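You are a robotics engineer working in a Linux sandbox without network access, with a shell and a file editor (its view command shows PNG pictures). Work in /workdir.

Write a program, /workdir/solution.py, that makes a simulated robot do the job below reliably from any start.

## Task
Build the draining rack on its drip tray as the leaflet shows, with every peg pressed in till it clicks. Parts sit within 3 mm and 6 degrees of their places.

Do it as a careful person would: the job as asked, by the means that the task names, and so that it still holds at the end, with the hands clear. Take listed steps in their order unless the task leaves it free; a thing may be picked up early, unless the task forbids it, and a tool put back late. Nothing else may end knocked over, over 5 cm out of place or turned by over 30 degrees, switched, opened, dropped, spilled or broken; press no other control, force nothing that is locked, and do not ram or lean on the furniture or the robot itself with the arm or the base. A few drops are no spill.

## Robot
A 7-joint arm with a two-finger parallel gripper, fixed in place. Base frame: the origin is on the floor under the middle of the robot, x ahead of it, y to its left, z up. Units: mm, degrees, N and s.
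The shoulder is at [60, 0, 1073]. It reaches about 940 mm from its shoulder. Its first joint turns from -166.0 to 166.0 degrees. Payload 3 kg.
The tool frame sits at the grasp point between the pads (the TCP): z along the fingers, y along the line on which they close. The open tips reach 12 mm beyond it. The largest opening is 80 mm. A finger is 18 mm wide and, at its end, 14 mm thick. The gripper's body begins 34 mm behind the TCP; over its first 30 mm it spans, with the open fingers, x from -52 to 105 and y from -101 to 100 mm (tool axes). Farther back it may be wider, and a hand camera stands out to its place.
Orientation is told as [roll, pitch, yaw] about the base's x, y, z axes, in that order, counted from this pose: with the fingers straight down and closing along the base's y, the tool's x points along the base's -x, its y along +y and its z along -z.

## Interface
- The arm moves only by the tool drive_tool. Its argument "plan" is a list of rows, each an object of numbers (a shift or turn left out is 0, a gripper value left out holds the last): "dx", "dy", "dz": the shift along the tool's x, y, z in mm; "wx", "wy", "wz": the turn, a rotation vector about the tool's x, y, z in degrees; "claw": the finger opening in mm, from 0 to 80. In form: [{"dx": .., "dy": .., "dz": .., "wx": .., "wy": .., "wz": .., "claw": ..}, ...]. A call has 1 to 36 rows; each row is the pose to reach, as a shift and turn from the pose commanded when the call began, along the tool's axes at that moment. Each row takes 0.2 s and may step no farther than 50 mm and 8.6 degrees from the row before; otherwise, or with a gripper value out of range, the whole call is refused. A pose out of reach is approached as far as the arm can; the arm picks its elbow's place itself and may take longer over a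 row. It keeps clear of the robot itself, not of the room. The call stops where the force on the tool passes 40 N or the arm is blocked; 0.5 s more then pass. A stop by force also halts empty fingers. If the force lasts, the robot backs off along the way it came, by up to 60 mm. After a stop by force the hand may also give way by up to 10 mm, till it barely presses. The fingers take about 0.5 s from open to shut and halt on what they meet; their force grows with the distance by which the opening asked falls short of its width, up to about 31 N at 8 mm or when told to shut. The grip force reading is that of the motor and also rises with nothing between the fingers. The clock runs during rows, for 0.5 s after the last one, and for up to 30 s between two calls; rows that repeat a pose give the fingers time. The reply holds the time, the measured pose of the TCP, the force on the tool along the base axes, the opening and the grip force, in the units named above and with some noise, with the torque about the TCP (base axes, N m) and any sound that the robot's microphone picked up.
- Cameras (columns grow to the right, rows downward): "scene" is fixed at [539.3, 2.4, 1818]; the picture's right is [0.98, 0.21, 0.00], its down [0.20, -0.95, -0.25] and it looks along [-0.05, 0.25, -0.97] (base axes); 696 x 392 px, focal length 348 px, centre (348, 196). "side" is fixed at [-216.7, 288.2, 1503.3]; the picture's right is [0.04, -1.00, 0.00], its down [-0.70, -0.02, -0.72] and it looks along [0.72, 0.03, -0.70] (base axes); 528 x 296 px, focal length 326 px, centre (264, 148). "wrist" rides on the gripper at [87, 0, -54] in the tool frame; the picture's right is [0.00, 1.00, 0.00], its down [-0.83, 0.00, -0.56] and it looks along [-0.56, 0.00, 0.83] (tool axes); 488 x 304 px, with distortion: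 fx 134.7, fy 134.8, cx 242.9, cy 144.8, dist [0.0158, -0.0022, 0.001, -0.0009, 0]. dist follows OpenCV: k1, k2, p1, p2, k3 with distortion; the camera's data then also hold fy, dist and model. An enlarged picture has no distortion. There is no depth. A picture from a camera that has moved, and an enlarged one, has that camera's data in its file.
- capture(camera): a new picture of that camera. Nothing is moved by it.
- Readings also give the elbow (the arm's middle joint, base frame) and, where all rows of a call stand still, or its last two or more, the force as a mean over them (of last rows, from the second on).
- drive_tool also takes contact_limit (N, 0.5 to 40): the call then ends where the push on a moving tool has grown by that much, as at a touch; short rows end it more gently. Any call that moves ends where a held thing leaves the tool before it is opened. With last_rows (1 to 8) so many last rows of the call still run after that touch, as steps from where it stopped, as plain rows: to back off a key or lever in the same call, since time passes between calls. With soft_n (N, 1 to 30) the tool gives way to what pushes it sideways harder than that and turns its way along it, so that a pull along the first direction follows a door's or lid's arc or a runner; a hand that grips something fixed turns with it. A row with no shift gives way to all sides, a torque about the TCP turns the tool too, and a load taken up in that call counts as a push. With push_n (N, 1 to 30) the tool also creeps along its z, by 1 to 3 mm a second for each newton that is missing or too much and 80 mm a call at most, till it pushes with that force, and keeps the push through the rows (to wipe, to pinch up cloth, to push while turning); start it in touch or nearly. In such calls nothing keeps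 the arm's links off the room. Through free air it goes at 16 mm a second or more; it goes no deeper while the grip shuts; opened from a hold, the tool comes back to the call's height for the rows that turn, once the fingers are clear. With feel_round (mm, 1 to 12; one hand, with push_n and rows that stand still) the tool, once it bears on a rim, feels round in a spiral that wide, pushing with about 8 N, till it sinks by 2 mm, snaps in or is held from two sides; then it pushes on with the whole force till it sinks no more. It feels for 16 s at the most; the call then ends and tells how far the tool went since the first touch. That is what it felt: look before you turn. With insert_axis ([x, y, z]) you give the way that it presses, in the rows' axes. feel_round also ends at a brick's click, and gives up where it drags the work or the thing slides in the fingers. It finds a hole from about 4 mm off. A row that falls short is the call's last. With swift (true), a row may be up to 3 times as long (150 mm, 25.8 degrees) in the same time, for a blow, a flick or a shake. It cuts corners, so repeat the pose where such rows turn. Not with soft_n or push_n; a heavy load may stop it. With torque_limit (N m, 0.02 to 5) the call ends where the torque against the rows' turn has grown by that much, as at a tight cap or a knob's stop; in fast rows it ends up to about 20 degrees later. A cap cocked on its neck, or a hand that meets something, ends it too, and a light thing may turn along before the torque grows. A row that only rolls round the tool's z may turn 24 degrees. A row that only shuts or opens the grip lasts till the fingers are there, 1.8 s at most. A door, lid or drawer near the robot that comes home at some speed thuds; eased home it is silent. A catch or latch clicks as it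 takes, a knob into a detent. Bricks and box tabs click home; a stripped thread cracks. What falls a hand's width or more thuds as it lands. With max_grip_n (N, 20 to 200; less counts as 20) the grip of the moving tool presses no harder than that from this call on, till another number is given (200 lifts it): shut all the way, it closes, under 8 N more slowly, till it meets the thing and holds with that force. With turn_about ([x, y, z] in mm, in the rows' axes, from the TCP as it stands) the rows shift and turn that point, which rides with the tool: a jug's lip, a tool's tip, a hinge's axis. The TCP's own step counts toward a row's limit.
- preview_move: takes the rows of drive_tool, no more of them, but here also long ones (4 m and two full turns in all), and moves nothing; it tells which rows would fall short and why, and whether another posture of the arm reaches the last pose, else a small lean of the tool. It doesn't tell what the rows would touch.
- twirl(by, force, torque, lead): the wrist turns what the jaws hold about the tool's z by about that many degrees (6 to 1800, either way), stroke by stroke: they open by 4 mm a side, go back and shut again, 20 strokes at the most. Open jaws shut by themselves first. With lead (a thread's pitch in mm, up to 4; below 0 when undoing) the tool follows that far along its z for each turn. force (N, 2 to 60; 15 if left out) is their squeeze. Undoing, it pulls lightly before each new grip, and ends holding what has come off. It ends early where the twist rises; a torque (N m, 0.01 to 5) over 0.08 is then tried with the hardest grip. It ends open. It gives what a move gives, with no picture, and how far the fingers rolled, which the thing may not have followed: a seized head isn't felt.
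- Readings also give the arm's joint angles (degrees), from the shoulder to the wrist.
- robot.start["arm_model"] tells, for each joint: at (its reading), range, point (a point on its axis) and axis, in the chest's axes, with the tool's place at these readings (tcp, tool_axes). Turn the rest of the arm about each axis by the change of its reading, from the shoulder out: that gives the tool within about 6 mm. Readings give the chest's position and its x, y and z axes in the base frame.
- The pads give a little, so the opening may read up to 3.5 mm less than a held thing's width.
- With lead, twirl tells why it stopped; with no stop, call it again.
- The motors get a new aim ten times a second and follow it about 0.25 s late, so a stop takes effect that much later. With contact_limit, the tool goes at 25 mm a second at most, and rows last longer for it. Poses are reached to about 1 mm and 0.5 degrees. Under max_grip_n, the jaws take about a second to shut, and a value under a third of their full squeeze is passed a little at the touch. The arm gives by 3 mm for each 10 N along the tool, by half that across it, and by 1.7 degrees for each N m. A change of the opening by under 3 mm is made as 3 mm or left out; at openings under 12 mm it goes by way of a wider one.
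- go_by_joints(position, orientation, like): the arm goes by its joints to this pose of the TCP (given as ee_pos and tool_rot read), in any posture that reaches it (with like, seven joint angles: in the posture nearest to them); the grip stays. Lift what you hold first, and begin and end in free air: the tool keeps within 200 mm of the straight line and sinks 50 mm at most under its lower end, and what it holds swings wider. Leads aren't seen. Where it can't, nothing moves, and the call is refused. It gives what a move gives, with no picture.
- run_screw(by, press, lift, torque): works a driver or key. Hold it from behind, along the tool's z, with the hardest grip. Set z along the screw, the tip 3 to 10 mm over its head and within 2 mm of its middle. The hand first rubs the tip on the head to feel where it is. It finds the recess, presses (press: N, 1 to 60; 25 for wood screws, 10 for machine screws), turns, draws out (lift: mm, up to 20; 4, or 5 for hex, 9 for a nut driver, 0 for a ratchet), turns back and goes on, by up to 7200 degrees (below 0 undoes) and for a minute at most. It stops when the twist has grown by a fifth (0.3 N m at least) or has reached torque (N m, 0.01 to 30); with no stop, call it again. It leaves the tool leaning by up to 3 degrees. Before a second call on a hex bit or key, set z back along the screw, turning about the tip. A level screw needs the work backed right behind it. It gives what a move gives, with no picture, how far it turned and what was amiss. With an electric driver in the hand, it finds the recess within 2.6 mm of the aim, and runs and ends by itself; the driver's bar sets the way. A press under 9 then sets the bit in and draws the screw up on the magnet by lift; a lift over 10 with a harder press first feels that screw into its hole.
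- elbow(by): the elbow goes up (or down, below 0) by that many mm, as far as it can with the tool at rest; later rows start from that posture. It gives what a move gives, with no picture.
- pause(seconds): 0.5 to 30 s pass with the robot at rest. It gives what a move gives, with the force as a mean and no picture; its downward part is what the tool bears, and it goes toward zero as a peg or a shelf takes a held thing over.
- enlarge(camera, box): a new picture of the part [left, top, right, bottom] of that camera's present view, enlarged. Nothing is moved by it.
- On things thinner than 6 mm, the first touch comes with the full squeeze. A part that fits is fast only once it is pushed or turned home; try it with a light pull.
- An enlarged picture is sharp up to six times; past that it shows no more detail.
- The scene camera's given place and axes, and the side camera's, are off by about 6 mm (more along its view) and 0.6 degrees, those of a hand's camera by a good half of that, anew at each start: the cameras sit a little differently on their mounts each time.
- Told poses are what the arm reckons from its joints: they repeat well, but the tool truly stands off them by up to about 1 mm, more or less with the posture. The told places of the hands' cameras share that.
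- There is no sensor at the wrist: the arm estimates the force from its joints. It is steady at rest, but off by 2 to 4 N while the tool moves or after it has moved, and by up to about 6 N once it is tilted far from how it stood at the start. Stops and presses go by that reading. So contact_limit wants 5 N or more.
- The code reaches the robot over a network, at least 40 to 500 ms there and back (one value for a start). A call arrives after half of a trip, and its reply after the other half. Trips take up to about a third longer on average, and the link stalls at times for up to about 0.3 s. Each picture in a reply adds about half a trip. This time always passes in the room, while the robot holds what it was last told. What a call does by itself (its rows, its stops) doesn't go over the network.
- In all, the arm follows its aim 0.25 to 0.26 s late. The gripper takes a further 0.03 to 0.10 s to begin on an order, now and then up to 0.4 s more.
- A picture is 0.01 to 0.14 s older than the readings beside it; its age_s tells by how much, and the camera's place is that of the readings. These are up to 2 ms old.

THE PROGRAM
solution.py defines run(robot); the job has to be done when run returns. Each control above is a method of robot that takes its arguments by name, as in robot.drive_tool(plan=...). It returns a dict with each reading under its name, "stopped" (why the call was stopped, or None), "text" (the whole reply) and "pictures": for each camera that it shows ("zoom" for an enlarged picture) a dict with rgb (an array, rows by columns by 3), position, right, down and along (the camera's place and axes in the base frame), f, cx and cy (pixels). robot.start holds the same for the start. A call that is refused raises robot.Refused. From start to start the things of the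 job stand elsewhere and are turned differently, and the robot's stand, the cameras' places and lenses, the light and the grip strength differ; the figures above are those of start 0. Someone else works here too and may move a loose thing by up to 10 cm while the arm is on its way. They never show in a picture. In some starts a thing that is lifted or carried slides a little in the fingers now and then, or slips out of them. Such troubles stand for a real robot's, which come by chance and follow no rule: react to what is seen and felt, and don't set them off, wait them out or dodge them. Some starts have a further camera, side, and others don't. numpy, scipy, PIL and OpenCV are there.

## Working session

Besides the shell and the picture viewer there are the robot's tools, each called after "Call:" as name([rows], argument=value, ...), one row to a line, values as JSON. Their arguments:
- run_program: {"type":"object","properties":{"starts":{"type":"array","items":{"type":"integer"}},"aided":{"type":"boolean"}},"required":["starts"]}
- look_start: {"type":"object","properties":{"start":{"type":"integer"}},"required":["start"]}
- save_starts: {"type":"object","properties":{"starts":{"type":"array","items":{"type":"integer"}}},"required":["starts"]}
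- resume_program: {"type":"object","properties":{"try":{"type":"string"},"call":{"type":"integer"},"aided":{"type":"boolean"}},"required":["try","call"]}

Start 0 reads:
clock: 0.0
ee_pos: [433.9, 13.6, 1080.9]
tool_rot: [0.0, 0.0, 0.0]
wrist_force: [0.0, 0.0, 0.0]
moment: [0.0, 0.0, 0.0]
width: 80.0
grasp_force: 0.0
joint angles: [1.7, -31.4, 0.3, 147.9, 0.2, 63.5, 1.9]
elbow: [-34.1, -2.1, 1385.9]
chest position: [-0.0, 0.2, 1073.0]
chest axes: [[1.0, 0.0, 0.0], [0.0, 1.0, 0.0], [0.0, 0.0, 1.0]]
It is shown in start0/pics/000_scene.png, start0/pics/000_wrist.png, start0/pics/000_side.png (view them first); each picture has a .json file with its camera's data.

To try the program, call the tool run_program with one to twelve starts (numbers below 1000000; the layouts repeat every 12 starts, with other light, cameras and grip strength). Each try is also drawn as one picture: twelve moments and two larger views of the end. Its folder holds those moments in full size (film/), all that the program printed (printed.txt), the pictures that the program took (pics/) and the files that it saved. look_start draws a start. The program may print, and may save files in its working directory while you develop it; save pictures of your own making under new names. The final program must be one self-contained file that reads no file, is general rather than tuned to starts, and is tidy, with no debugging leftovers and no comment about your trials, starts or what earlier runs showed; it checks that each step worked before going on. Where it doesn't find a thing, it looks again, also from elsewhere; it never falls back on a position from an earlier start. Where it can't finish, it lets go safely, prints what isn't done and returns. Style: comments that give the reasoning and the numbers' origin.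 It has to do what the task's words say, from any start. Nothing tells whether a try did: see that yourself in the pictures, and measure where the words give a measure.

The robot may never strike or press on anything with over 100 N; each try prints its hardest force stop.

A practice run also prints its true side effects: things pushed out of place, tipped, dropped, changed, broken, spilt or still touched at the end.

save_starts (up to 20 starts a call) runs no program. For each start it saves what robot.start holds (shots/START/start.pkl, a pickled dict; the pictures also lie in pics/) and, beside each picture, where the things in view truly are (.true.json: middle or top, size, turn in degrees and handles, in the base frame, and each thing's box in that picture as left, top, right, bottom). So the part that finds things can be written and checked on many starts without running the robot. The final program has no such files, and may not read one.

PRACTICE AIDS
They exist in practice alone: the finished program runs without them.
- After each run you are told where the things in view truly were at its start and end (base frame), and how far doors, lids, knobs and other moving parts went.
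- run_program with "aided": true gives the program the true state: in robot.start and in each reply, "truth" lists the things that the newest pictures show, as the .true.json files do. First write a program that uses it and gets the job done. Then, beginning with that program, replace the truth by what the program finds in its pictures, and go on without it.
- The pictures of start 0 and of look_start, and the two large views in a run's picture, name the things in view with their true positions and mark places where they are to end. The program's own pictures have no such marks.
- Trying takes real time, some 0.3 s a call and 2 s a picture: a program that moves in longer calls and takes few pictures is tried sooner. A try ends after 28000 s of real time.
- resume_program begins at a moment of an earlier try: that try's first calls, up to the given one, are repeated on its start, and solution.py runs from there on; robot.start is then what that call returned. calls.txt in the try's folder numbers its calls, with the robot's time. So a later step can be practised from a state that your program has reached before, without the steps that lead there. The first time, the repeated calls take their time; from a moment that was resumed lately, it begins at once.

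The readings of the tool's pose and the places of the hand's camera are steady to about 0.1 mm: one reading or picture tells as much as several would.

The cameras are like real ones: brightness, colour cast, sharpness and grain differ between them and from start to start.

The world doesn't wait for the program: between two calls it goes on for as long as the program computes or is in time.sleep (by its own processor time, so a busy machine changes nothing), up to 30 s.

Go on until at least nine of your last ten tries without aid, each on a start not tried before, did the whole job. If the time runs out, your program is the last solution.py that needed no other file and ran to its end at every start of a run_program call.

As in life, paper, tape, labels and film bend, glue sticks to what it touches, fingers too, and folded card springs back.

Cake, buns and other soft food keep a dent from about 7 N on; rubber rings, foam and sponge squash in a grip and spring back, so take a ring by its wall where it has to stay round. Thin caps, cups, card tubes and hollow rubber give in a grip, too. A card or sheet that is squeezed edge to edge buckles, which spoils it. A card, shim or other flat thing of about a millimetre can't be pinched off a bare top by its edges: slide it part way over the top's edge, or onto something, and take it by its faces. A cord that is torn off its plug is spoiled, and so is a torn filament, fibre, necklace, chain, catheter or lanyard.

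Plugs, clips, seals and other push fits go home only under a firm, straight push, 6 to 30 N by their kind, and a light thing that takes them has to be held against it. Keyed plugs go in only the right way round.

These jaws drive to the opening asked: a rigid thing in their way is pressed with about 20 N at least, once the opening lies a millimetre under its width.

```bash
cd /workdir; ls -laR . | head -50; nproc; free -g; python3 -c "import cv2, numpy, scipy; print(cv2.__version__, numpy.__version__, scipy.__version__)"; for f in start0/pics/*.json; do echo $f; cat $f; echo; done
```

```text
.:
total 16
drwxr-xr-x  4 agent agent 4096 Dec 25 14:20 .
drwxr-xr-x 22 root  root  4096 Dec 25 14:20 ..
drwxr-xr-x  2 agent agent 4096 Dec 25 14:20 pics
drwxr-xr-x  3 agent agent 4096 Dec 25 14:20 start0

./pics:
total 8
drwxr-xr-x 2 agent agent 4096 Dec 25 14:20 .
drwxr-xr-x 4 agent agent 4096 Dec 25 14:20 ..

./start0:
total 12
drwxr-xr-x 3 agent agent 4096 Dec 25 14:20 .
drwxr-xr-x 4 agent agent 4096 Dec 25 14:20 ..
drwxr-xr-x 2 agent agent 4096 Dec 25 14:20 pics

./start0/pics:
total 972
drwxr-xr-x 2 agent agent   4096 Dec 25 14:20 .
drwxr-xr-x 3 agent agent   4096 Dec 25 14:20 ..
-rw-r--r-- 1 agent agent    193 Jan  1  1970 000_scene.json
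-rw-r--r-- 1 agent agent 462000 Jan  1  1970 000_scene.png
-rw-r--r-- 1 agent agent    195 Jan  1  1970 000_side.json
-rw-r--r-- 1 agent agent 272589 Jan  1  1970 000_side.png
-rw-r--r-- 1 agent agent    272 Jan  1  1970 000_wrist.json
-rw-r--r-- 1 agent agent 234208 Jan  1  1970 000_wrist.png
2
               total        used        free      shared  buff/cache   available
Mem:               3           0           3           0           0           3
Swap:              0           0           0
4.12.0 2.3.5 1.16.1
start0/pics/000_scene.json
{"position": [539.3, 2.4, 1818.0], "right": [0.9779, 0.2093, 0.0], "down": [0.2026, -0.9465, -0.2514], "along": [-0.0526, 0.2458, -0.9679], "f": 348.3, "cx": 348.0, "cy": 196.0, "age_s": 0.029}
start0/pics/000_side.json
{"position": [-216.7, 288.2, 1503.3], "right": [0.035, -0.9994, 0.0], "down": [-0.6979, -0.0244, -0.7158], "along": [0.7154, 0.025, -0.6983], "f": 326.1, "cx": 264.0, "cy": 148.0, "age_s": 0.031}
start0/pics/000_wrist.json
{"position": [346.5, 13.4, 1134.1], "right": [-0.0002, 1.0, -0.0006], "down": [0.8266, 0.0004, 0.5628], "along": [0.5628, -0.0003, -0.8266], "f": 134.7, "cx": 242.9, "cy": 144.8, "fy": 134.8, "dist": [0.0158, -0.0022, 0.001, -0.0009, 0], "model": "radial", "age_s": 0.033}
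```

View /workdir/start0/pics/000_scene.png

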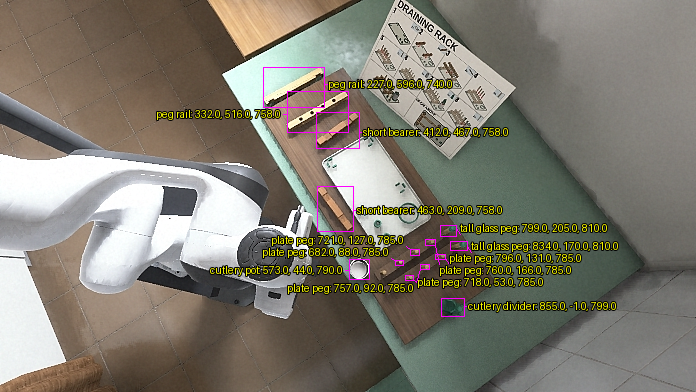

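View /workdir/start0/pics/000_wrist.png

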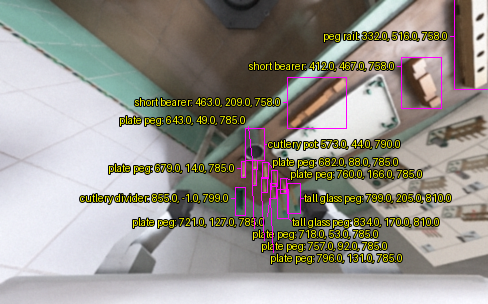

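View /workdir/start0/pics/000_side.png

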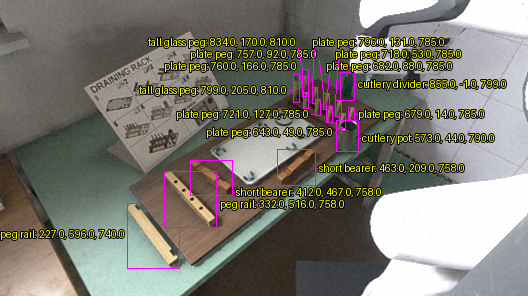

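Call:
save_starts(starts=[0,1,2,3,4,5,6,7,8,9,10,11])

```text
shots/0: start.pkl, pics/000_scene.true.json, pics/000_wrist.true.json, pics/000_side.true.json
shots/1: start.pkl, pics/000_scene.true.json, pics/000_wrist.true.json, pics/000_side.true.json
shots/2: start.pkl, pics/000_scene.true.json, pics/000_wrist.true.json, pics/000_side.true.json
shots/3: start.pkl, pics/000_scene.true.json, pics/000_wrist.true.json, pics/000_side.true.json
shots/4: start.pkl, pics/000_scene.true.json, pics/000_wrist.true.json, pics/000_side.true.json
shots/5: start.pkl, pics/000_scene.true.json, pics/000_wrist.true.json, pics/000_side.true.json
shots/6: start.pkl, pics/000_scene.true.json, pics/000_wrist.true.json, pics/000_side.true.json
shots/7: start.pkl, pics/000_scene.true.json, pics/000_wrist.true.json, pics/000_side.true.json
shots/8: start.pkl, pics/000_scene.true.json, pics/000_wrist.true.json, pics/000_side.true.json
shots/9: start.pkl, pics/000_scene.true.json, pics/000_wrist.true.json, pics/000_side.true.json
shots/10: start.pkl, pics/000_scene.true.json, pics/000_wrist.true.json, pics/000_side.true.json
shots/11: start.pkl, pics/000_scene.true.json, pics/000_wrist.true.json, pics/000_side.true.json
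```

Call:
look_start(start=1)

```text
clock: 0.0
ee_pos: [245.9, 463.1, 1039.9]
tool_rot: [0.0, 0.0, 0.0]
wrist_force: [0.0, 0.0, 0.0]
moment: [0.0, 0.0, 0.0]
width: 80.1
grasp_force: 0.1
joint angles: [66.6, -6.3, 1.5, 130.7, 0.2, 55.5, 67.9]
elbow: [77.1, 44.0, 1395.9]
chest position: [-0.0, 0.2, 1073.0]
chest axes: [[1.0, 0.0, 0.0], [0.0, 1.0, 0.0], [0.0, 0.0, 1.0]]
pictures: runs/002_start1/pics/000_scene.png, runs/002_start1/pics/000_wrist.png, runs/002_start1/pics/000_side.png
```

```bash
cd /workdir; ls -R shots/0 runs; cat shots/0/pics/000_scene.true.json; python3 -c "
import pickle
s=pickle.load(open('shots/0/start.pkl','rb'))
for k,v in s.items():
    if k=='pictures':
        for c,p in v.items(): print(c,{a:(b.shape if a=='rgb' else b) for a,b in p.items()})
    else: print(k,repr(v))
"
```

```text
runs:
002_start1

runs/002_start1:
pics

runs/002_start1/pics:
000_scene.json
000_scene.png
000_side.json
000_side.png
000_wrist.json
000_wrist.png

shots/0:
pics
start.pkl

shots/0/pics:
000_scene.json
000_scene.png
000_scene.true.json
000_side.json
000_side.png
000_side.true.json
000_wrist.json
000_wrist.png
000_wrist.true.json
{"time_s": 0.0, "things": [{"name": "short bearer", "centre": [463.0, 209.0, 758.0], "size": [160.0, 20.0, 26.0], "yaw": -41.0, "tilt": 0, "foot_top_z": [745.0, 771.0], "box": [317, 186, 353, 231]}, {"name": "short bearer", "centre": [412.0, 467.0, 758.0], "size": [160.0, 20.0, 26.0], "yaw": -129.0, "tilt": 0, "foot_top_z": [745.0, 771.0], "box": [316, 112, 359, 148]}, {"name": "peg rail", "centre": [332.0, 516.0, 758.0], "size": [224.0, 20.0, 26.0], "yaw": 45.0, "tilt": 0, "foot_top_z": [745.0, 771.0], "box": [287, 91, 348, 132]}, {"name": "peg rail", "centre": [227.0, 596.0, 740.0], "size": [224.0, 20.0, 26.0], "yaw": 45.0, "tilt": 90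, "foot_top_z": [730.0, 750.0], "box": [263, 67, 324, 107]}, {"name": "cutlery pot", "centre": [573.0, 44.0, 790.0], "size": [55.0, 55.0, 90.0], "yaw": 45.0, "tilt": 0, "foot_top_z": [745.0, 835.0], "box": [349, 259, 369, 279]}, {"name": "cutlery divider", "centre": [855.0, -1.0, 799.0], "size": [48.0, 48.0, 108.0], "yaw": -140.0, "tilt": 0, "foot_top_z": [745.0, 853.0], "box": [441, 298, 464, 316]}, {"name": "plate peg", "centre": [643.0, 49.0, 785.0], "size": [12.0, 12.0, 80.0], "yaw": -45.0, "tilt": 0, "foot_top_z": [745.0, 825.0]}, {"name": "plate peg", "centre": [682.0, 88.0, 785.0], "size": [12.0, 12.0, 80.0], "yaw": -45.0, "tilt": 0, "foot_top_z": [745.0, 825.0], "box": [395, 260, 403, 265]}, {"name": "plate peg", "centre": [721.0, 127.0, 785.0], "size": [12.0, 12.0, 80.0], "yaw": -45.0, "tilt": 0, "foot_top_z": [745.0, 825.0], "box": [410, 249, 419, 255]}, {"name": "plate peg", "centre": [760.0, 166.0, 785.0], "size": [12.0, 12.0, 80.0], "yaw": -45.0, "tilt": 0, "foot_top_z": [745.0, 825.0], "box": [425, 239, 435, 245]}, {"name": "plate peg", "centre": [679.0, 14.0, 785.0], "size": [12.0, 12.0, 80.0], "yaw": -45.0, "tilt": 0, "foot_top_z": [745.0, 825.0]}, {"name": "plate peg", "centre": [718.0, 53.0, 785.0], "size": [12.0, 12.0, 80.0], "yaw": -45.0, "tilt": 0, "foot_top_z": [745.0, 825.0], "box": [405, 275, 413, 280]}, {"name": "plate peg", "centre": [757.0, 92.0, 785.0], "size": [12.0, 12.0, 80.0], "yaw": -45.0, "tilt": 0, "foot_top_z": [745.0, 825.0], "box": [420, 264, 429, 269]}, {"name": "plate peg", "centre": [796.0, 131.0, 785.0], "size": [12.0, 12.0, 80.0], "yaw": -45.0, "tilt": 0, "foot_top_z": [745.0, 825.0], "box": [435, 254, 445, 259]}, {"name": "tall glass peg", "centre": [799.0, 205.0, 810.0], "size": [17.0, 17.0, 130.0], "yaw": -45.0, "tilt": 0, "foot_top_z":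 [745.0, 875.0], "box": [440, 225, 456, 236]}, {"name": "tall glass peg", "centre": [834.0, 170.0, 810.0], "size": [17.0, 17.0, 130.0], "yaw": -45.0, "tilt": 0, "foot_top_z": [745.0, 875.0], "box": [450, 241, 467, 250]}]}stopped None
text 'clock: 0.0\nee_pos: [433.9, 13.6, 1080.9]\ntool_rot: [0.0, 0.0, 0.0]\nwrist_force: [0.0, 0.0, 0.0]\nmoment: [0.0, 0.0, 0.0]\nwidth: 80.0\ngrasp_force: 0.0\njoint angles: [1.7, -31.4, 0.3, 147.9, 0.2, 63.5, 1.9]\nelbow: [-34.1, -2.1, 1385.9]\nchest position: [-0.0, 0.2, 1073.0]\nchest axes: [[1.0, 0.0, 0.0], [0.0, 1.0, 0.0], [0.0, 0.0, 1.0]]'
clock 0.0
ee_pos [433.9, 13.6, 1080.9]
tool_rot [0.0, 0.0, 0.0]
wrist_force [0.0, 0.0, 0.0]
moment [0.0, 0.0, 0.0]
width 80.0
grasp_force 0.0
joint angles [1.7, -31.4, 0.3, 147.9, 0.2, 63.5, 1.9]
elbow [-34.1, -2.1, 1385.9]
chest position [-0.0, 0.2, 1073.0]
chest axes [[1.0, 0.0, 0.0], [0.0, 1.0, 0.0], [0.0, 0.0, 1.0]]
scene {'position': array([ 539.3,    2.4, 1818. ]), 'right': array([0.9779, 0.2093, 0.    ]), 'down': array([ 0.2026, -0.9465, -0.2514]), 'along': array([-0.0526,  0.2458, -0.9679]), 'f': 348.3, 'cx': 348.0, 'cy': 196.0, 'age_s': 0.029, 'rgb': (392, 696, 3)}
wrist {'position': array([ 346.5,   13.4, 1134.1]), 'right': array([-2.e-04,  1.e+00, -6.e-04]), 'down': array([8.266e-01, 4.000e-04, 5.628e-01]), 'along': array([ 5.628e-01, -3.000e-04, -8.266e-01]), 'f': 134.7, 'cx': 242.9, 'cy': 144.8, 'fy': 134.8, 'dist': array([ 0.0158, -0.0022,  0.001 , -0.0009,  0.    ]), 'model': 'radial', 'age_s': 0.033, 'rgb': (304, 488, 3)}
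side {'position': array([-216.7,  288.2, 1503.3]), 'right': array([ 0.035 , -0.9994,  0.    ]), 'down': array([-0.6979, -0.0244, -0.7158]), 'along': array([ 0.7154,  0.025 , -0.6983]), 'f': 326.1, 'cx': 264.0, 'cy': 148.0, 'age_s': 0.031, 'rgb': (296, 528, 3)}
arm_model {'at': [1.74, -31.41, 0.31, 147.93, 0.19, 63.5, 1.95], 'range': [[-164.0, 164.0], [-99.0, 99.0], [-164.0, 164.0], [6.0, 174.0], [-164.0, 164.0], [-33.0, 179.0], [-209.0, 119.0]], 'point': [[60.0, 0.0, 0.0], [60.0, 0.0, 0.0], [-104.6, -5.0, 269.7], [-34.3, -2.4, 312.7], [346.0, 10.6, 215.1], [346.0, 10.6, 215.1], [433.9, 13.6, 108.1]], 'axis': [[0.0, 0.0, 1.0], [-0.0304, 0.9995, 0.0], [-0.521, -0.0159, 0.8534], [-0.035, 0.9994, -0.0028], [0.8943, 0.0301, -0.4464], [-0.0335, 0.9994, 0.0001], [-0.0002, 0.0001, -1.0]], 'slides': [False, False, False, False, False, False, False], 'tcp': [433.9, 13.6, 8.1], 'tool_axes': [[-1.0, 0.0004, 0.0002], [0.0004, 1.0, 0.0001], [-0.0002, 0.0001, -1.0]]}
```

View /workdir/runs/002_start1/pics/000_scene.png

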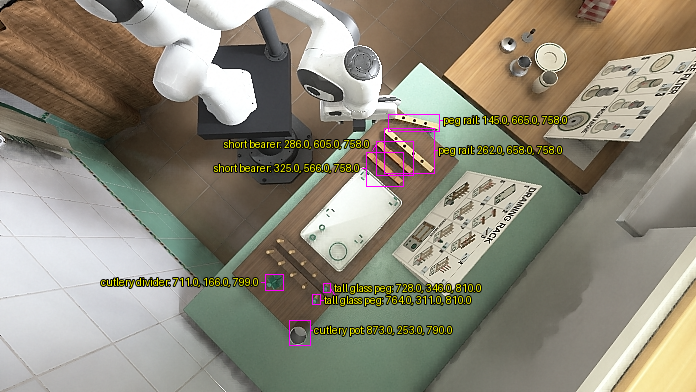

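```bash
cd /workdir; mkdir -p dev; cat > dev/montage.py <<'E'
import pickle,cv2,numpy as np
ims=[]
for i in range(12):
    s=pickle.load(open(f'shots/{i}/start.pkl','rb'))
    im=s['pictures']['scene']['rgb'].copy()
    im=cv2.resize(im,(696,392))
    cv2.putText(im,str(i),(10,30),0,1,(255,0,0),2)
    ims.append(im)
    p=s['pictures']['scene']
    print(i,s['ee_pos'],s['joint angles'],s['chest position'],p['position'],p['f'],p['rgb'].shape,list(s['pictures']), s['pictures']['wrist']['f'])
for k in range(2):
    m=np.vstack([np.hstack(ims[6*k+2*r:6*k+2*r+2]) for r in range(3)])
    cv2.imwrite(f'dev/m{k}.png',m[...,::-1])
E
python3 dev/montage.py
cat > solution.py <<'E'
import numpy as np
def run(robot):
    r=robot.enlarge(camera='scene',box=[360,0,520,160])
    print(r['text']); print({k:v for k,v in r['pictures']['zoom'].items() if k!='rgb'}, r['pictures']['zoom']['rgb'].shape)
    r=robot.enlarge(camera='side',box=[85,25,235,180])
    r=robot.enlarge(camera='scene',box=[315,130,431,245])
    r=robot.enlarge(camera='scene',box=[255,55,371,160])
    r=robot.enlarge(camera='scene',box=[340,215,480,325])
    r=robot.enlarge(camera='side',box=[120,150,240,270])
    r=robot.enlarge(camera='side',box=[280,60,380,160])
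    r=robot.enlarge(camera='side',box=[200,100,330,200])
    r=robot.enlarge(camera='wrist',box=[280,50,440,160])
    print(r['text']); print({k:v for k,v in r['pictures']['zoom'].items() if k!='rgb'}, r['pictures']['zoom']['rgb'].shape)
E
```

```text
0 [433.9, 13.6, 1080.9] [1.7, -31.4, 0.3, 147.9, 0.2, 63.5, 1.9] [-0.0, 0.2, 1073.0] [ 539.3    2.4 1818. ] 348.3 (392, 696, 3) ['scene', 'wrist', 'side'] 134.7
1 [245.9, 463.1, 1039.9] [66.6, -6.3, 1.5, 130.7, 0.2, 55.5, 67.9] [-0.0, 0.2, 1073.0] [ 579.7  420.3 1885.7] 313.3 (392, 696, 3) ['scene', 'wrist', 'side'] 134.7
2 [400.5, 91.3, 1066.7] [14.6, -35.1, 0.4, 152.8, 0.3, 62.3, 14.8] [0.1, 0.1, 1072.9] [ 407.8  207.9 1853.4] 452.8 (392, 696, 3) ['scene', 'wrist', 'side'] 134.7
3 [406.6, 172.6, 1024.4] [25.2, -24.9, 1.2, 151.5, 0.7, 53.4, 25.9] [-0.2, -0.0, 1073.0] [ 237.7  466.2 1749.8] 409.9 (392, 696, 3) ['scene', 'wrist', 'side'] 134.7
4 [416.7, -105.7, 1061.7] [-15.3, -30.7, -1.1, 150.3, -0.7, 60.4, -16.0] [-0.2, -0.0, 1073.0] [ 568.1   25.3 1857.6] 382.6 (392, 696, 3) ['scene', 'wrist', 'side'] 134.7
5 [405.6, 131.6, 1024.3] [19.6, -28.4, 1.2, 154.4, 0.7, 54.0, 20.4] [0.0, 0.0, 1072.9] [ 278.4   72.2 1881.8] 488.4 (392, 696, 3) ['scene', 'wrist', 'side'] 134.7
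6 [372.1, 335.0, 1031.8] [46.7, -12.6, 0.4, 138.8, 0.1, 53.9, 46.9] [0.1, 0.1, 1072.9] [ 571.3  391.9 1861.5] 448.6 (392, 696, 3) ['scene', 'wrist', 'side'] 134.7
7 [389.4, 130.1, 1071.3] [25.2, -35.0, -3.4, 151.9, -2.2, 63.1, 23.4] [0.2, -0.0, 1073.0] [ 639.1   76.8 1812.9] 341.7 (392, 696, 3) ['scene', 'wrist', 'side'] 134.7
8 [490.5, 262.9, 1090.1] [31.1, -8.2, 0.3, 125.1, 0.1, 63.1, 31.4] [0.0, 0.0, 1073.1] [ 640.8  499.1 1836.6] 512.1 (392, 696, 3) ['scene', 'wrist', 'side'] 134.7
9 [383.0, 298.6, 1033.2] [42.4, -15.9, 0.4, 142.0, 0.1, 53.8, 42.7] [0.1, -0.1, 1073.0] [ 501.   128.  1850.2] 458.2 (392, 696, 3) ['scene', 'wrist', 'side'] 134.7
10 [242.0, 444.3, 1082.1] [67.4, -12.0, 0.3, 130.4, 0.1, 61.5, 67.7] [0.1, 0.1, 1073.1] [ 560.1  262.6 1842.9] 458.9 (392, 696, 3) ['scene', 'wrist', 'side'] 134.7
11 [511.1, -111.4, 1072.2] [0.4, -14.6, -13.6, 134.1, -3.9, 60.1, -10.8] [-0.1, -0.1, 1072.8] [  82.2  259.3 1793.7] 365.6 (392, 696, 3) ['scene', 'wrist', 'side'] 134.7
```

Call:
run_program(starts=[0], aided=true)

```text
start 0: the program ran to its end; ended at 3 s after 9 calls; force stops 0; side effects: none; picture: runs/003_start0/film.png
truly, at the start (base frame, mm): short bearer middle [463.0, 209.0, 758.0], turned -41.0 degrees; short bearer middle [412.0, 467.0, 758.0], turned -129.0 degrees; peg rail middle [332.0, 516.0, 758.0], turned 45.0 degrees; peg rail middle [227.0, 596.0, 740.0], turned 45.0 degrees; cutlery pot middle [573.0, 44.0, 790.0], turned 45.0 degrees; cutlery divider middle [855.0, -1.0, 799.0], turned -140.0 degrees; plate peg middle [643.0, 49.0, 785.0], turned -45.0 degrees; plate peg middle [682.0, 88.0, 785.0], turned -45.0 degrees; plate peg middle [721.0, 127.0, 785.0], turned -45.0 degrees; plate peg middle [760.0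, 166.0, 785.0], turned -45.0 degrees; plate peg middle [679.0, 14.0, 785.0], turned -45.0 degrees; plate peg middle [718.0, 53.0, 785.0], turned -45.0 degrees; plate peg middle [757.0, 92.0, 785.0], turned -45.0 degrees; plate peg middle [796.0, 131.0, 785.0], turned -45.0 degrees; tall glass peg middle [799.0, 205.0, 810.0], turned -45.0 degrees; tall glass peg middle [834.0, 170.0, 810.0], turned -45.0 degrees
truly, at the end (base frame, mm): short bearer middle [463.0, 209.0, 758.0], turned -41.0 degrees; short bearer middle [412.0, 467.0, 758.0], turned -129.0 degrees; peg rail middle [332.0, 516.0, 758.0], turned 45.0 degrees; peg rail middle [227.0, 596.0, 740.0], turned 45.0 degrees; cutlery pot middle [573.0, 44.0, 790.0], turned 45.0 degrees; cutlery divider middle [855.0, -1.0, 799.0], turned -140.0 degrees; plate peg middle [643.0, 49.0, 785.0], turned -45.0 degrees; plate peg middle [682.0, 88.0, 785.0], turned -45.0 degrees; plate peg middle [721.0, 127.0, 785.0], turned -45.0 degrees; plate peg middle [760.0, 166.0, 785.0], turned -45.0 degrees; plate peg middle [679.0, 14.0, 785.0], turned -45.0 degrees; plate peg middle [718.0, 53.0, 785.0], turned -45.0 degrees; plate peg middle [757.0, 92.0, 785.0], turned -45.0 degrees; plate peg middle [796.0, 131.0, 785.0], turned -45.0 degrees; tall glass peg middle [799.0, 205.0, 810.0], turned -45.0 degrees; tall glass peg middle [834.0, 170.0, 810.0], turned -45.0 degrees
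2.45 times; it has an f, cx and cy of its own
{'position': array([ 539.3,    2.4, 1818. ]), 'right': array([0.9779, 0.2093, 0.    ]), 'down': array([ 0.2026, -0.9465, -0.2514]), 'along': array([-0.0526,  0.2458, -0.9679]), 'f': 853.3, 'cx': 122.6, 'cy': 480.2, 'age_s': 0.049} (392, 696, 3)
2.82 times; it has an f, cx and cy of its own
{'position': array([ 346.5,   13.4, 1134.1]), 'right': array([-2.e-04,  1.e+00, -6.e-04]), 'down': array([8.265e-01, 4.000e-04, 5.628e-01]), 'along': array([ 5.628e-01, -4.000e-04, -8.265e-01]), 'f': 379.6, 'cx': -80.7, 'cy': 265.3, 'age_s': 0.04} (308, 488, 3)
```

View /workdir/dev/m0.png

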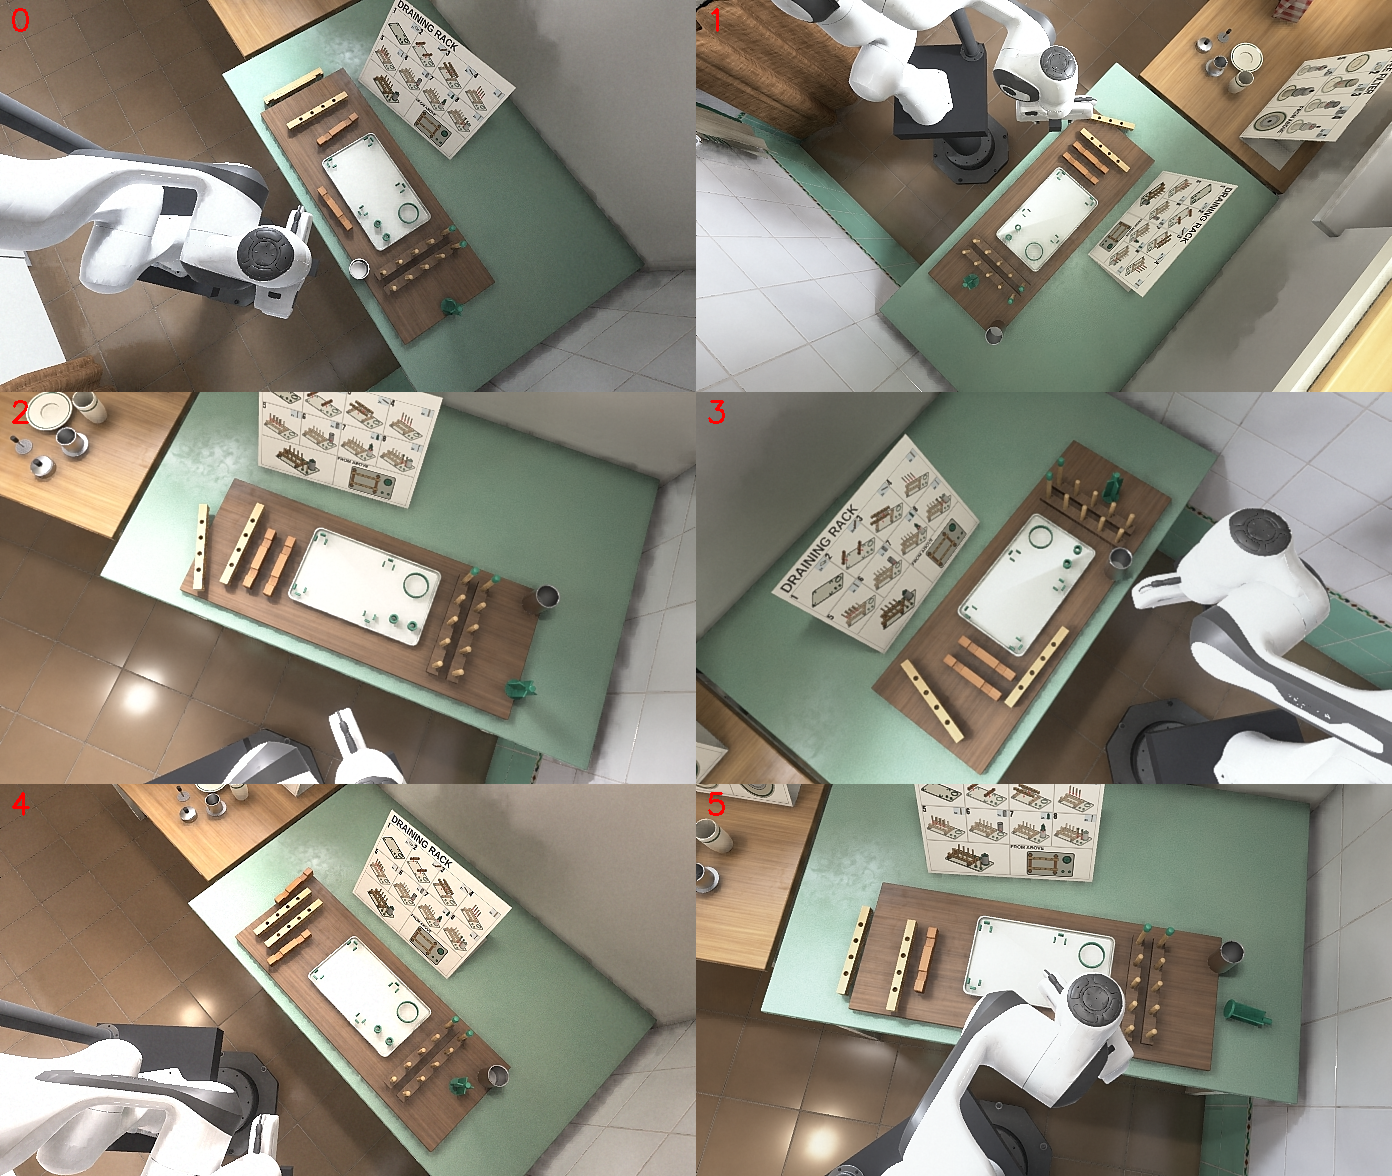

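View /workdir/dev/m1.png

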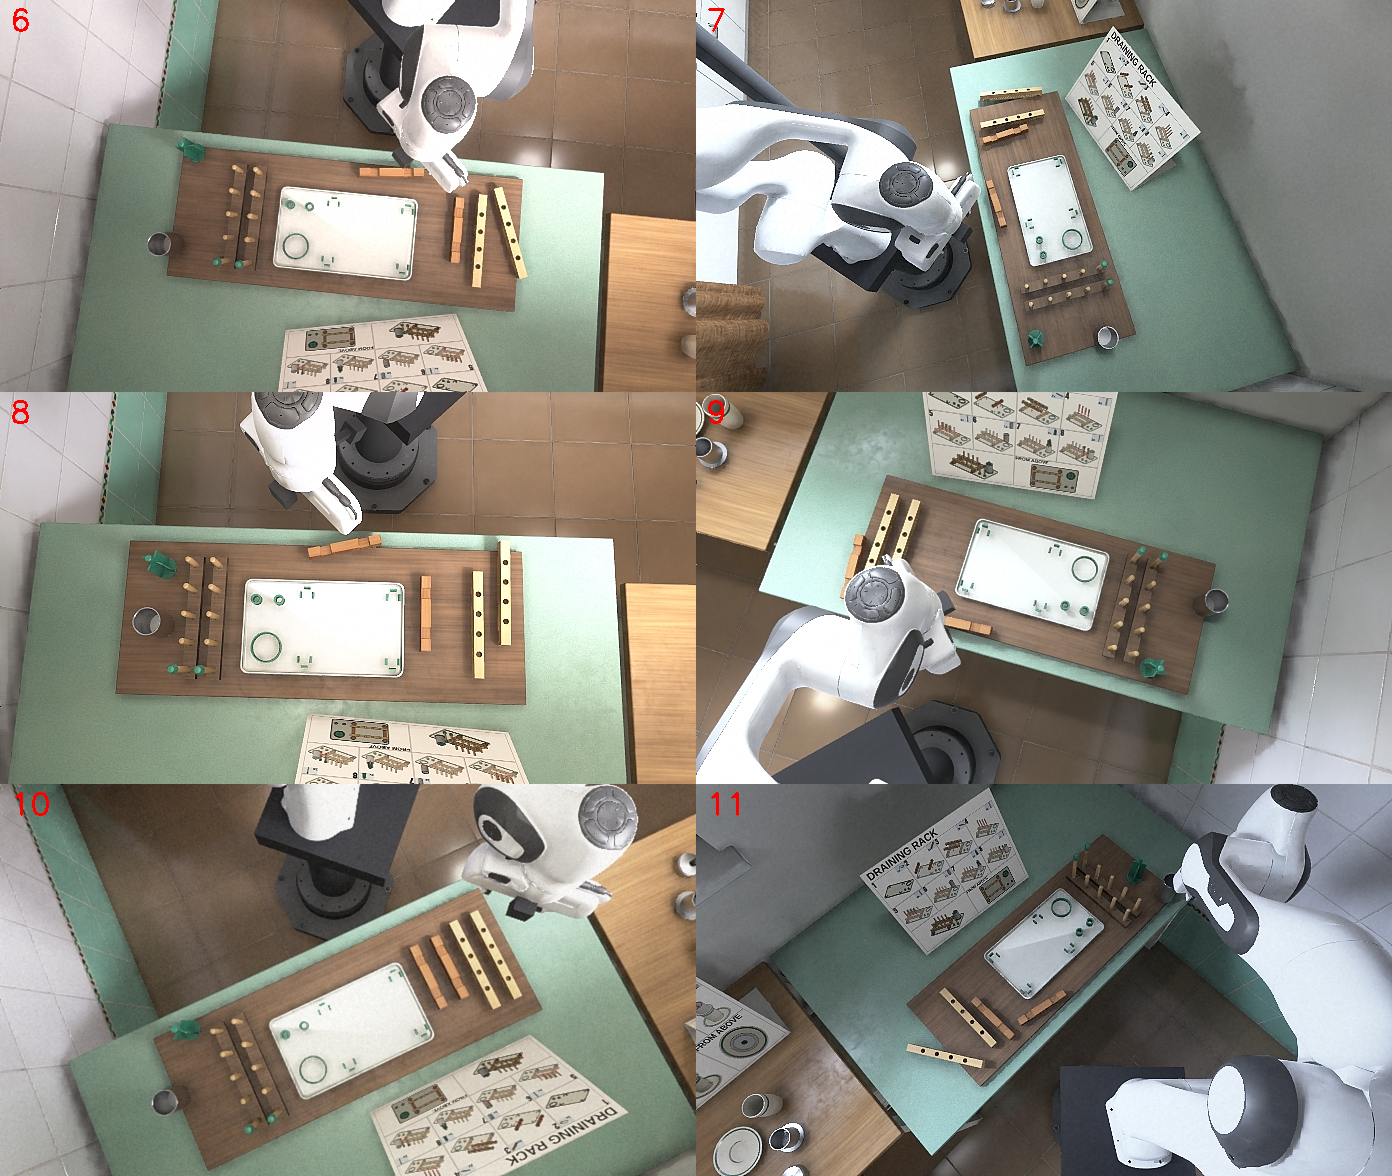

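```bash
cd /workdir; ls -R runs/003_start0; cat runs/003_start0/calls.txt; cat > dev/truths.py <<'E'
import json,glob
for i in range(12):
    th={}
    for f in glob.glob(f'shots/{i}/pics/*.true.json'):
        for t in json.load(open(f))['things']:
            th[(t['name'],tuple(t['centre']))]=t
    print('start',i)
    for t in th.values():
        if 'plate peg' not in t['name']: print('   ',t['name'],t['centre'],t['yaw'],t['tilt'],t['foot_top_z'],[k for k in t if k not in('name','centre','yaw','tilt','foot_top_z','size','box')])
E
python3 dev/truths.py
```

```text
runs/003_start0:
calls.txt
film
film.png
pics
printed.txt
solution.py

runs/003_start0/film:
00_0s.png
01_0s.png
02_0s.png
03_0s.png
04_0s.png
05_0s.png
06_3s.png
07_3s.png
08_3s.png
09_3s.png
10_3s.png
11_3s.png

runs/003_start0/pics:
000_scene.json
000_scene.png
000_side.json
000_side.png
000_wrist.json
000_wrist.png
001_zoom.json
001_zoom.png
002_zoom.json
002_zoom.png
003_zoom.json
003_zoom.png
004_zoom.json
004_zoom.png
005_zoom.json
005_zoom.png
006_zoom.json
006_zoom.png
007_zoom.json
007_zoom.png
008_zoom.json
008_zoom.png
009_zoom.json
009_zoom.png
1 0.1 s enlarge
2 0.4 s enlarge
3 0.8 s enlarge
4 1.1 s enlarge
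5 1.4 s enlarge
6 1.7 s enlarge
7 2.0 s enlarge
8 2.3 s enlarge
9 2.6 s enlarge
start 0
    short bearer [463.0, 209.0, 758.0] -41.0 0 [745.0, 771.0] []
    short bearer [412.0, 467.0, 758.0] -129.0 0 [745.0, 771.0] []
    peg rail [332.0, 516.0, 758.0] 45.0 0 [745.0, 771.0] []
    peg rail [227.0, 596.0, 740.0] 45.0 90 [730.0, 750.0] []
    cutlery pot [573.0, 44.0, 790.0] 45.0 0 [745.0, 835.0] []
    cutlery divider [855.0, -1.0, 799.0] -140.0 0 [745.0, 853.0] []
    tall glass peg [799.0, 205.0, 810.0] -45.0 0 [745.0, 875.0] []
    tall glass peg [834.0, 170.0, 810.0] -45.0 0 [745.0, 875.0] []
start 1
    short bearer [325.0, 566.0, 758.0] 45.0 0 [745.0, 771.0] []
    short bearer [286.0, 605.0, 758.0] 45.0 0 [745.0, 771.0] []
    peg rail [262.0, 658.0, 758.0] 45.0 0 [745.0, 771.0] []
    peg rail [145.0, 665.0, 758.0] -107.0 0 [745.0, 771.0] []
    cutlery pot [873.0, 253.0, 790.0] 102.0 0 [745.0, 835.0] []
    cutlery divider [711.0, 166.0, 799.0] 122.0 0 [745.0, 853.0] []
    tall glass peg [728.0, 346.0, 810.0] -45.0 0 [745.0, 875.0] []
    tall glass peg [764.0, 311.0, 810.0] -45.0 0 [745.0, 875.0] []
start 2
    short bearer [396.0, 566.0, 758.0] 45.0 0 [745.0, 771.0] []
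    short bearer [357.0, 605.0, 758.0] 45.0 0 [745.0, 771.0] []
    peg rail [332.0, 658.0, 758.0] 45.0 0 [745.0, 771.0] []
    peg rail [233.0, 692.0, 758.0] -113.0 0 [745.0, 771.0] []
    cutlery pot [938.0, 231.0, 790.0] 151.0 0 [745.0, 835.0] []
    cutlery divider [797.0, 64.0, 799.0] -60.0 0 [745.0, 853.0] []
    tall glass peg [799.0, 346.0, 810.0] -45.0 0 [745.0, 875.0] []
    tall glass peg [834.0, 311.0, 810.0] -45.0 0 [745.0, 875.0] []
start 3
    short bearer [396.0, 566.0, 758.0] 45.0 0 [745.0, 771.0] []
    short bearer [357.0, 605.0, 758.0] 45.0 0 [745.0, 771.0] []
    peg rail [322.0, 702.0, 758.0] 30.0 0 [745.0, 771.0] []
    peg rail [358.0, 450.0, 758.0] 133.0 0 [745.0, 771.0] []
    cutlery pot [568.0, 213.0, 790.0] -14.0 0 [745.0, 835.0] []
    cutlery divider [783.0, 176.0, 799.0] -87.0 0 [745.0, 853.0] []
    tall glass peg [799.0, 346.0, 810.0] -45.0 0 [745.0, 875.0] []
    tall glass peg [834.0, 311.0, 810.0] -45.0 0 [745.0, 875.0] []
start 4
    short bearer [356.0, 687.0, 758.0] 50.0 0 [745.0, 771.0] []
    short bearer [359.0, 470.0, 758.0] 42.0 0 [745.0, 771.0] []
    peg rail [368.0, 552.0, 758.0] 45.0 0 [745.0, 771.0] []
    peg rail [329.0, 590.0, 758.0] 45.0 0 [745.0, 771.0] []
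    cutlery pot [947.0, 103.0, 790.0] 141.0 0 [745.0, 835.0] []
    cutlery divider [863.0, 75.0, 799.0] -102.0 0 [745.0, 853.0] []
    tall glass peg [834.0, 240.0, 810.0] -45.0 0 [745.0, 875.0] []
    tall glass peg [870.0, 205.0, 810.0] -45.0 0 [745.0, 875.0] []
start 5
    short bearer [342.0, 250.0, 758.0] 143.0 0 [745.0, 771.0] []
    short bearer [251.0, 499.0, 758.0] 45.0 0 [745.0, 771.0] []
    peg rail [197.0, 520.0, 758.0] 46.0 0 [745.0, 771.0] []
    peg rail [122.0, 624.0, 743.0] -136.0 0 [730.0, 756.0] []
    cutlery pot [827.0, 90.0, 790.0] -90.0 0 [745.0, 835.0] []
    cutlery divider [801.0, -51.0, 749.0] -147.0 95 [711.0, 788.0] []
    tall glass peg [693.0, 240.0, 810.0] -45.0 0 [745.0, 875.0] []
    tall glass peg [728.0, 205.0, 810.0] -45.0 0 [745.0, 875.0] []
start 6
    short bearer [391.0, 323.0, 758.0] -39.0 0 [745.0, 771.0] []
    short bearer [357.0, 534.0, 758.0] 45.0 0 [745.0, 771.0] []
    peg rail [332.0, 587.0, 758.0] 45.0 0 [745.0, 771.0] []
    peg rail [262.0, 619.0, 758.0] 65.0 0 [745.0, 771.0] []
    cutlery pot [921.0, 120.0, 790.0] -43.0 0 [745.0, 835.0] []
    cutlery divider [739.0, -28.0, 799.0] 57.0 0 [745.0, 853.0] []
    tall glass peg [799.0, 276.0, 810.0] -45.0 0 [745.0, 875.0] []
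    tall glass peg [834.0, 240.0, 810.0] -45.0 0 [745.0, 875.0] []
start 7
    short bearer [351.0, 293.0, 758.0] 140.0 0 [745.0, 771.0] []
    short bearer [244.0, 518.0, 758.0] -129.0 0 [745.0, 771.0] []
    peg rail [234.0, 581.0, 758.0] 45.0 0 [745.0, 771.0] []
    peg rail [169.0, 673.0, 752.0] -145.0 18 [730.0, 774.0] []
    cutlery pot [827.0, 116.0, 790.0] -165.0 0 [745.0, 835.0] []
    cutlery divider [666.0, 13.0, 799.0] 83.0 0 [745.0, 853.0] []
    tall glass peg [728.0, 276.0, 810.0] -45.0 0 [745.0, 875.0] []
    tall glass peg [764.0, 240.0, 810.0] -45.0 0 [745.0, 875.0] []
start 8
    short bearer [431.0, 530.0, 758.0] 45.0 0 [745.0, 771.0] []
    short bearer [456.0, 308.0, 758.0] -32.0 0 [745.0, 771.0] []
    peg rail [368.0, 622.0, 758.0] 45.0 0 [745.0, 771.0] []
    peg rail [277.0, 614.0, 758.0] -136.0 0 [745.0, 771.0] []
    cutlery pot [853.0, 163.0, 790.0] -14.0 0 [745.0, 835.0] []
    cutlery divider [768.0, 75.0, 799.0] 116.0 0 [745.0, 853.0] []
    tall glass peg [834.0, 311.0, 810.0] -45.0 0 [745.0, 875.0] []
    tall glass peg [870.0, 276.0, 810.0] -45.0 0 [745.0, 875.0] []
start 9
    short bearer [395.0, 313.0, 758.0] -42.0 0 [745.0, 771.0] []
    short bearer [237.0, 558.0, 758.0] 51.0 0 [745.0, 771.0] []
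    peg rail [368.0, 552.0, 758.0] 45.0 0 [745.0, 771.0] []
    peg rail [329.0, 590.0, 758.0] 45.0 0 [745.0, 771.0] []
    cutlery pot [932.0, 62.0, 790.0] 120.0 0 [745.0, 835.0] []
    cutlery divider [738.0, -1.0, 799.0] -154.0 0 [745.0, 853.0] []
    tall glass peg [834.0, 240.0, 810.0] -45.0 0 [745.0, 875.0] []
    tall glass peg [870.0, 205.0, 810.0] -45.0 0 [745.0, 875.0] []
start 10
    short bearer [361.0, 389.0, 758.0] 45.0 0 [745.0, 771.0] []
    short bearer [322.0, 428.0, 758.0] 45.0 0 [745.0, 771.0] []
    peg rail [297.0, 481.0, 758.0] 45.0 0 [745.0, 771.0] []
    peg rail [258.0, 520.0, 758.0] 45.0 0 [745.0, 771.0] []
    cutlery pot [817.0, -59.0, 790.0] 60.0 0 [745.0, 835.0] []
    cutlery divider [665.0, -93.0, 799.0] -89.0 0 [745.0, 853.0] []
    tall glass peg [764.0, 170.0, 810.0] -45.0 0 [745.0, 875.0] []
    tall glass peg [799.0, 134.0, 810.0] -45.0 0 [745.0, 875.0] []
start 11
    short bearer [327.0, 269.0, 758.0] -56.0 0 [745.0, 771.0] []
    short bearer [295.0, 409.0, 758.0] -133.0 0 [745.0, 771.0] []
    peg rail [297.0, 481.0, 758.0] 45.0 0 [745.0, 771.0] []
    peg rail [190.0, 537.0, 756.0] 77.0 11 [730.0, 783.0] []
    cutlery pot [702.0, -122.0, 790.0] 165.0 0 [745.0, 835.0] []
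    cutlery divider [769.0, -30.0, 799.0] -18.0 0 [745.0, 853.0] []
    tall glass peg [764.0, 170.0, 810.0] -45.0 0 [745.0, 875.0] []
    tall glass peg [799.0, 134.0, 810.0] -45.0 0 [745.0, 875.0] []
```

```bash
cd /workdir; python3 -c "
import cv2,numpy as np
ims=[cv2.resize(cv2.imread(f'runs/003_start0/pics/00{i}_zoom.png'),(696,392)) for i in range(1,9)]
cv2.imwrite('dev/a.png',np.vstack([np.hstack(ims[2*r:2*r+2]) for r in range(4)]))
"
```

```text
(no output)
```

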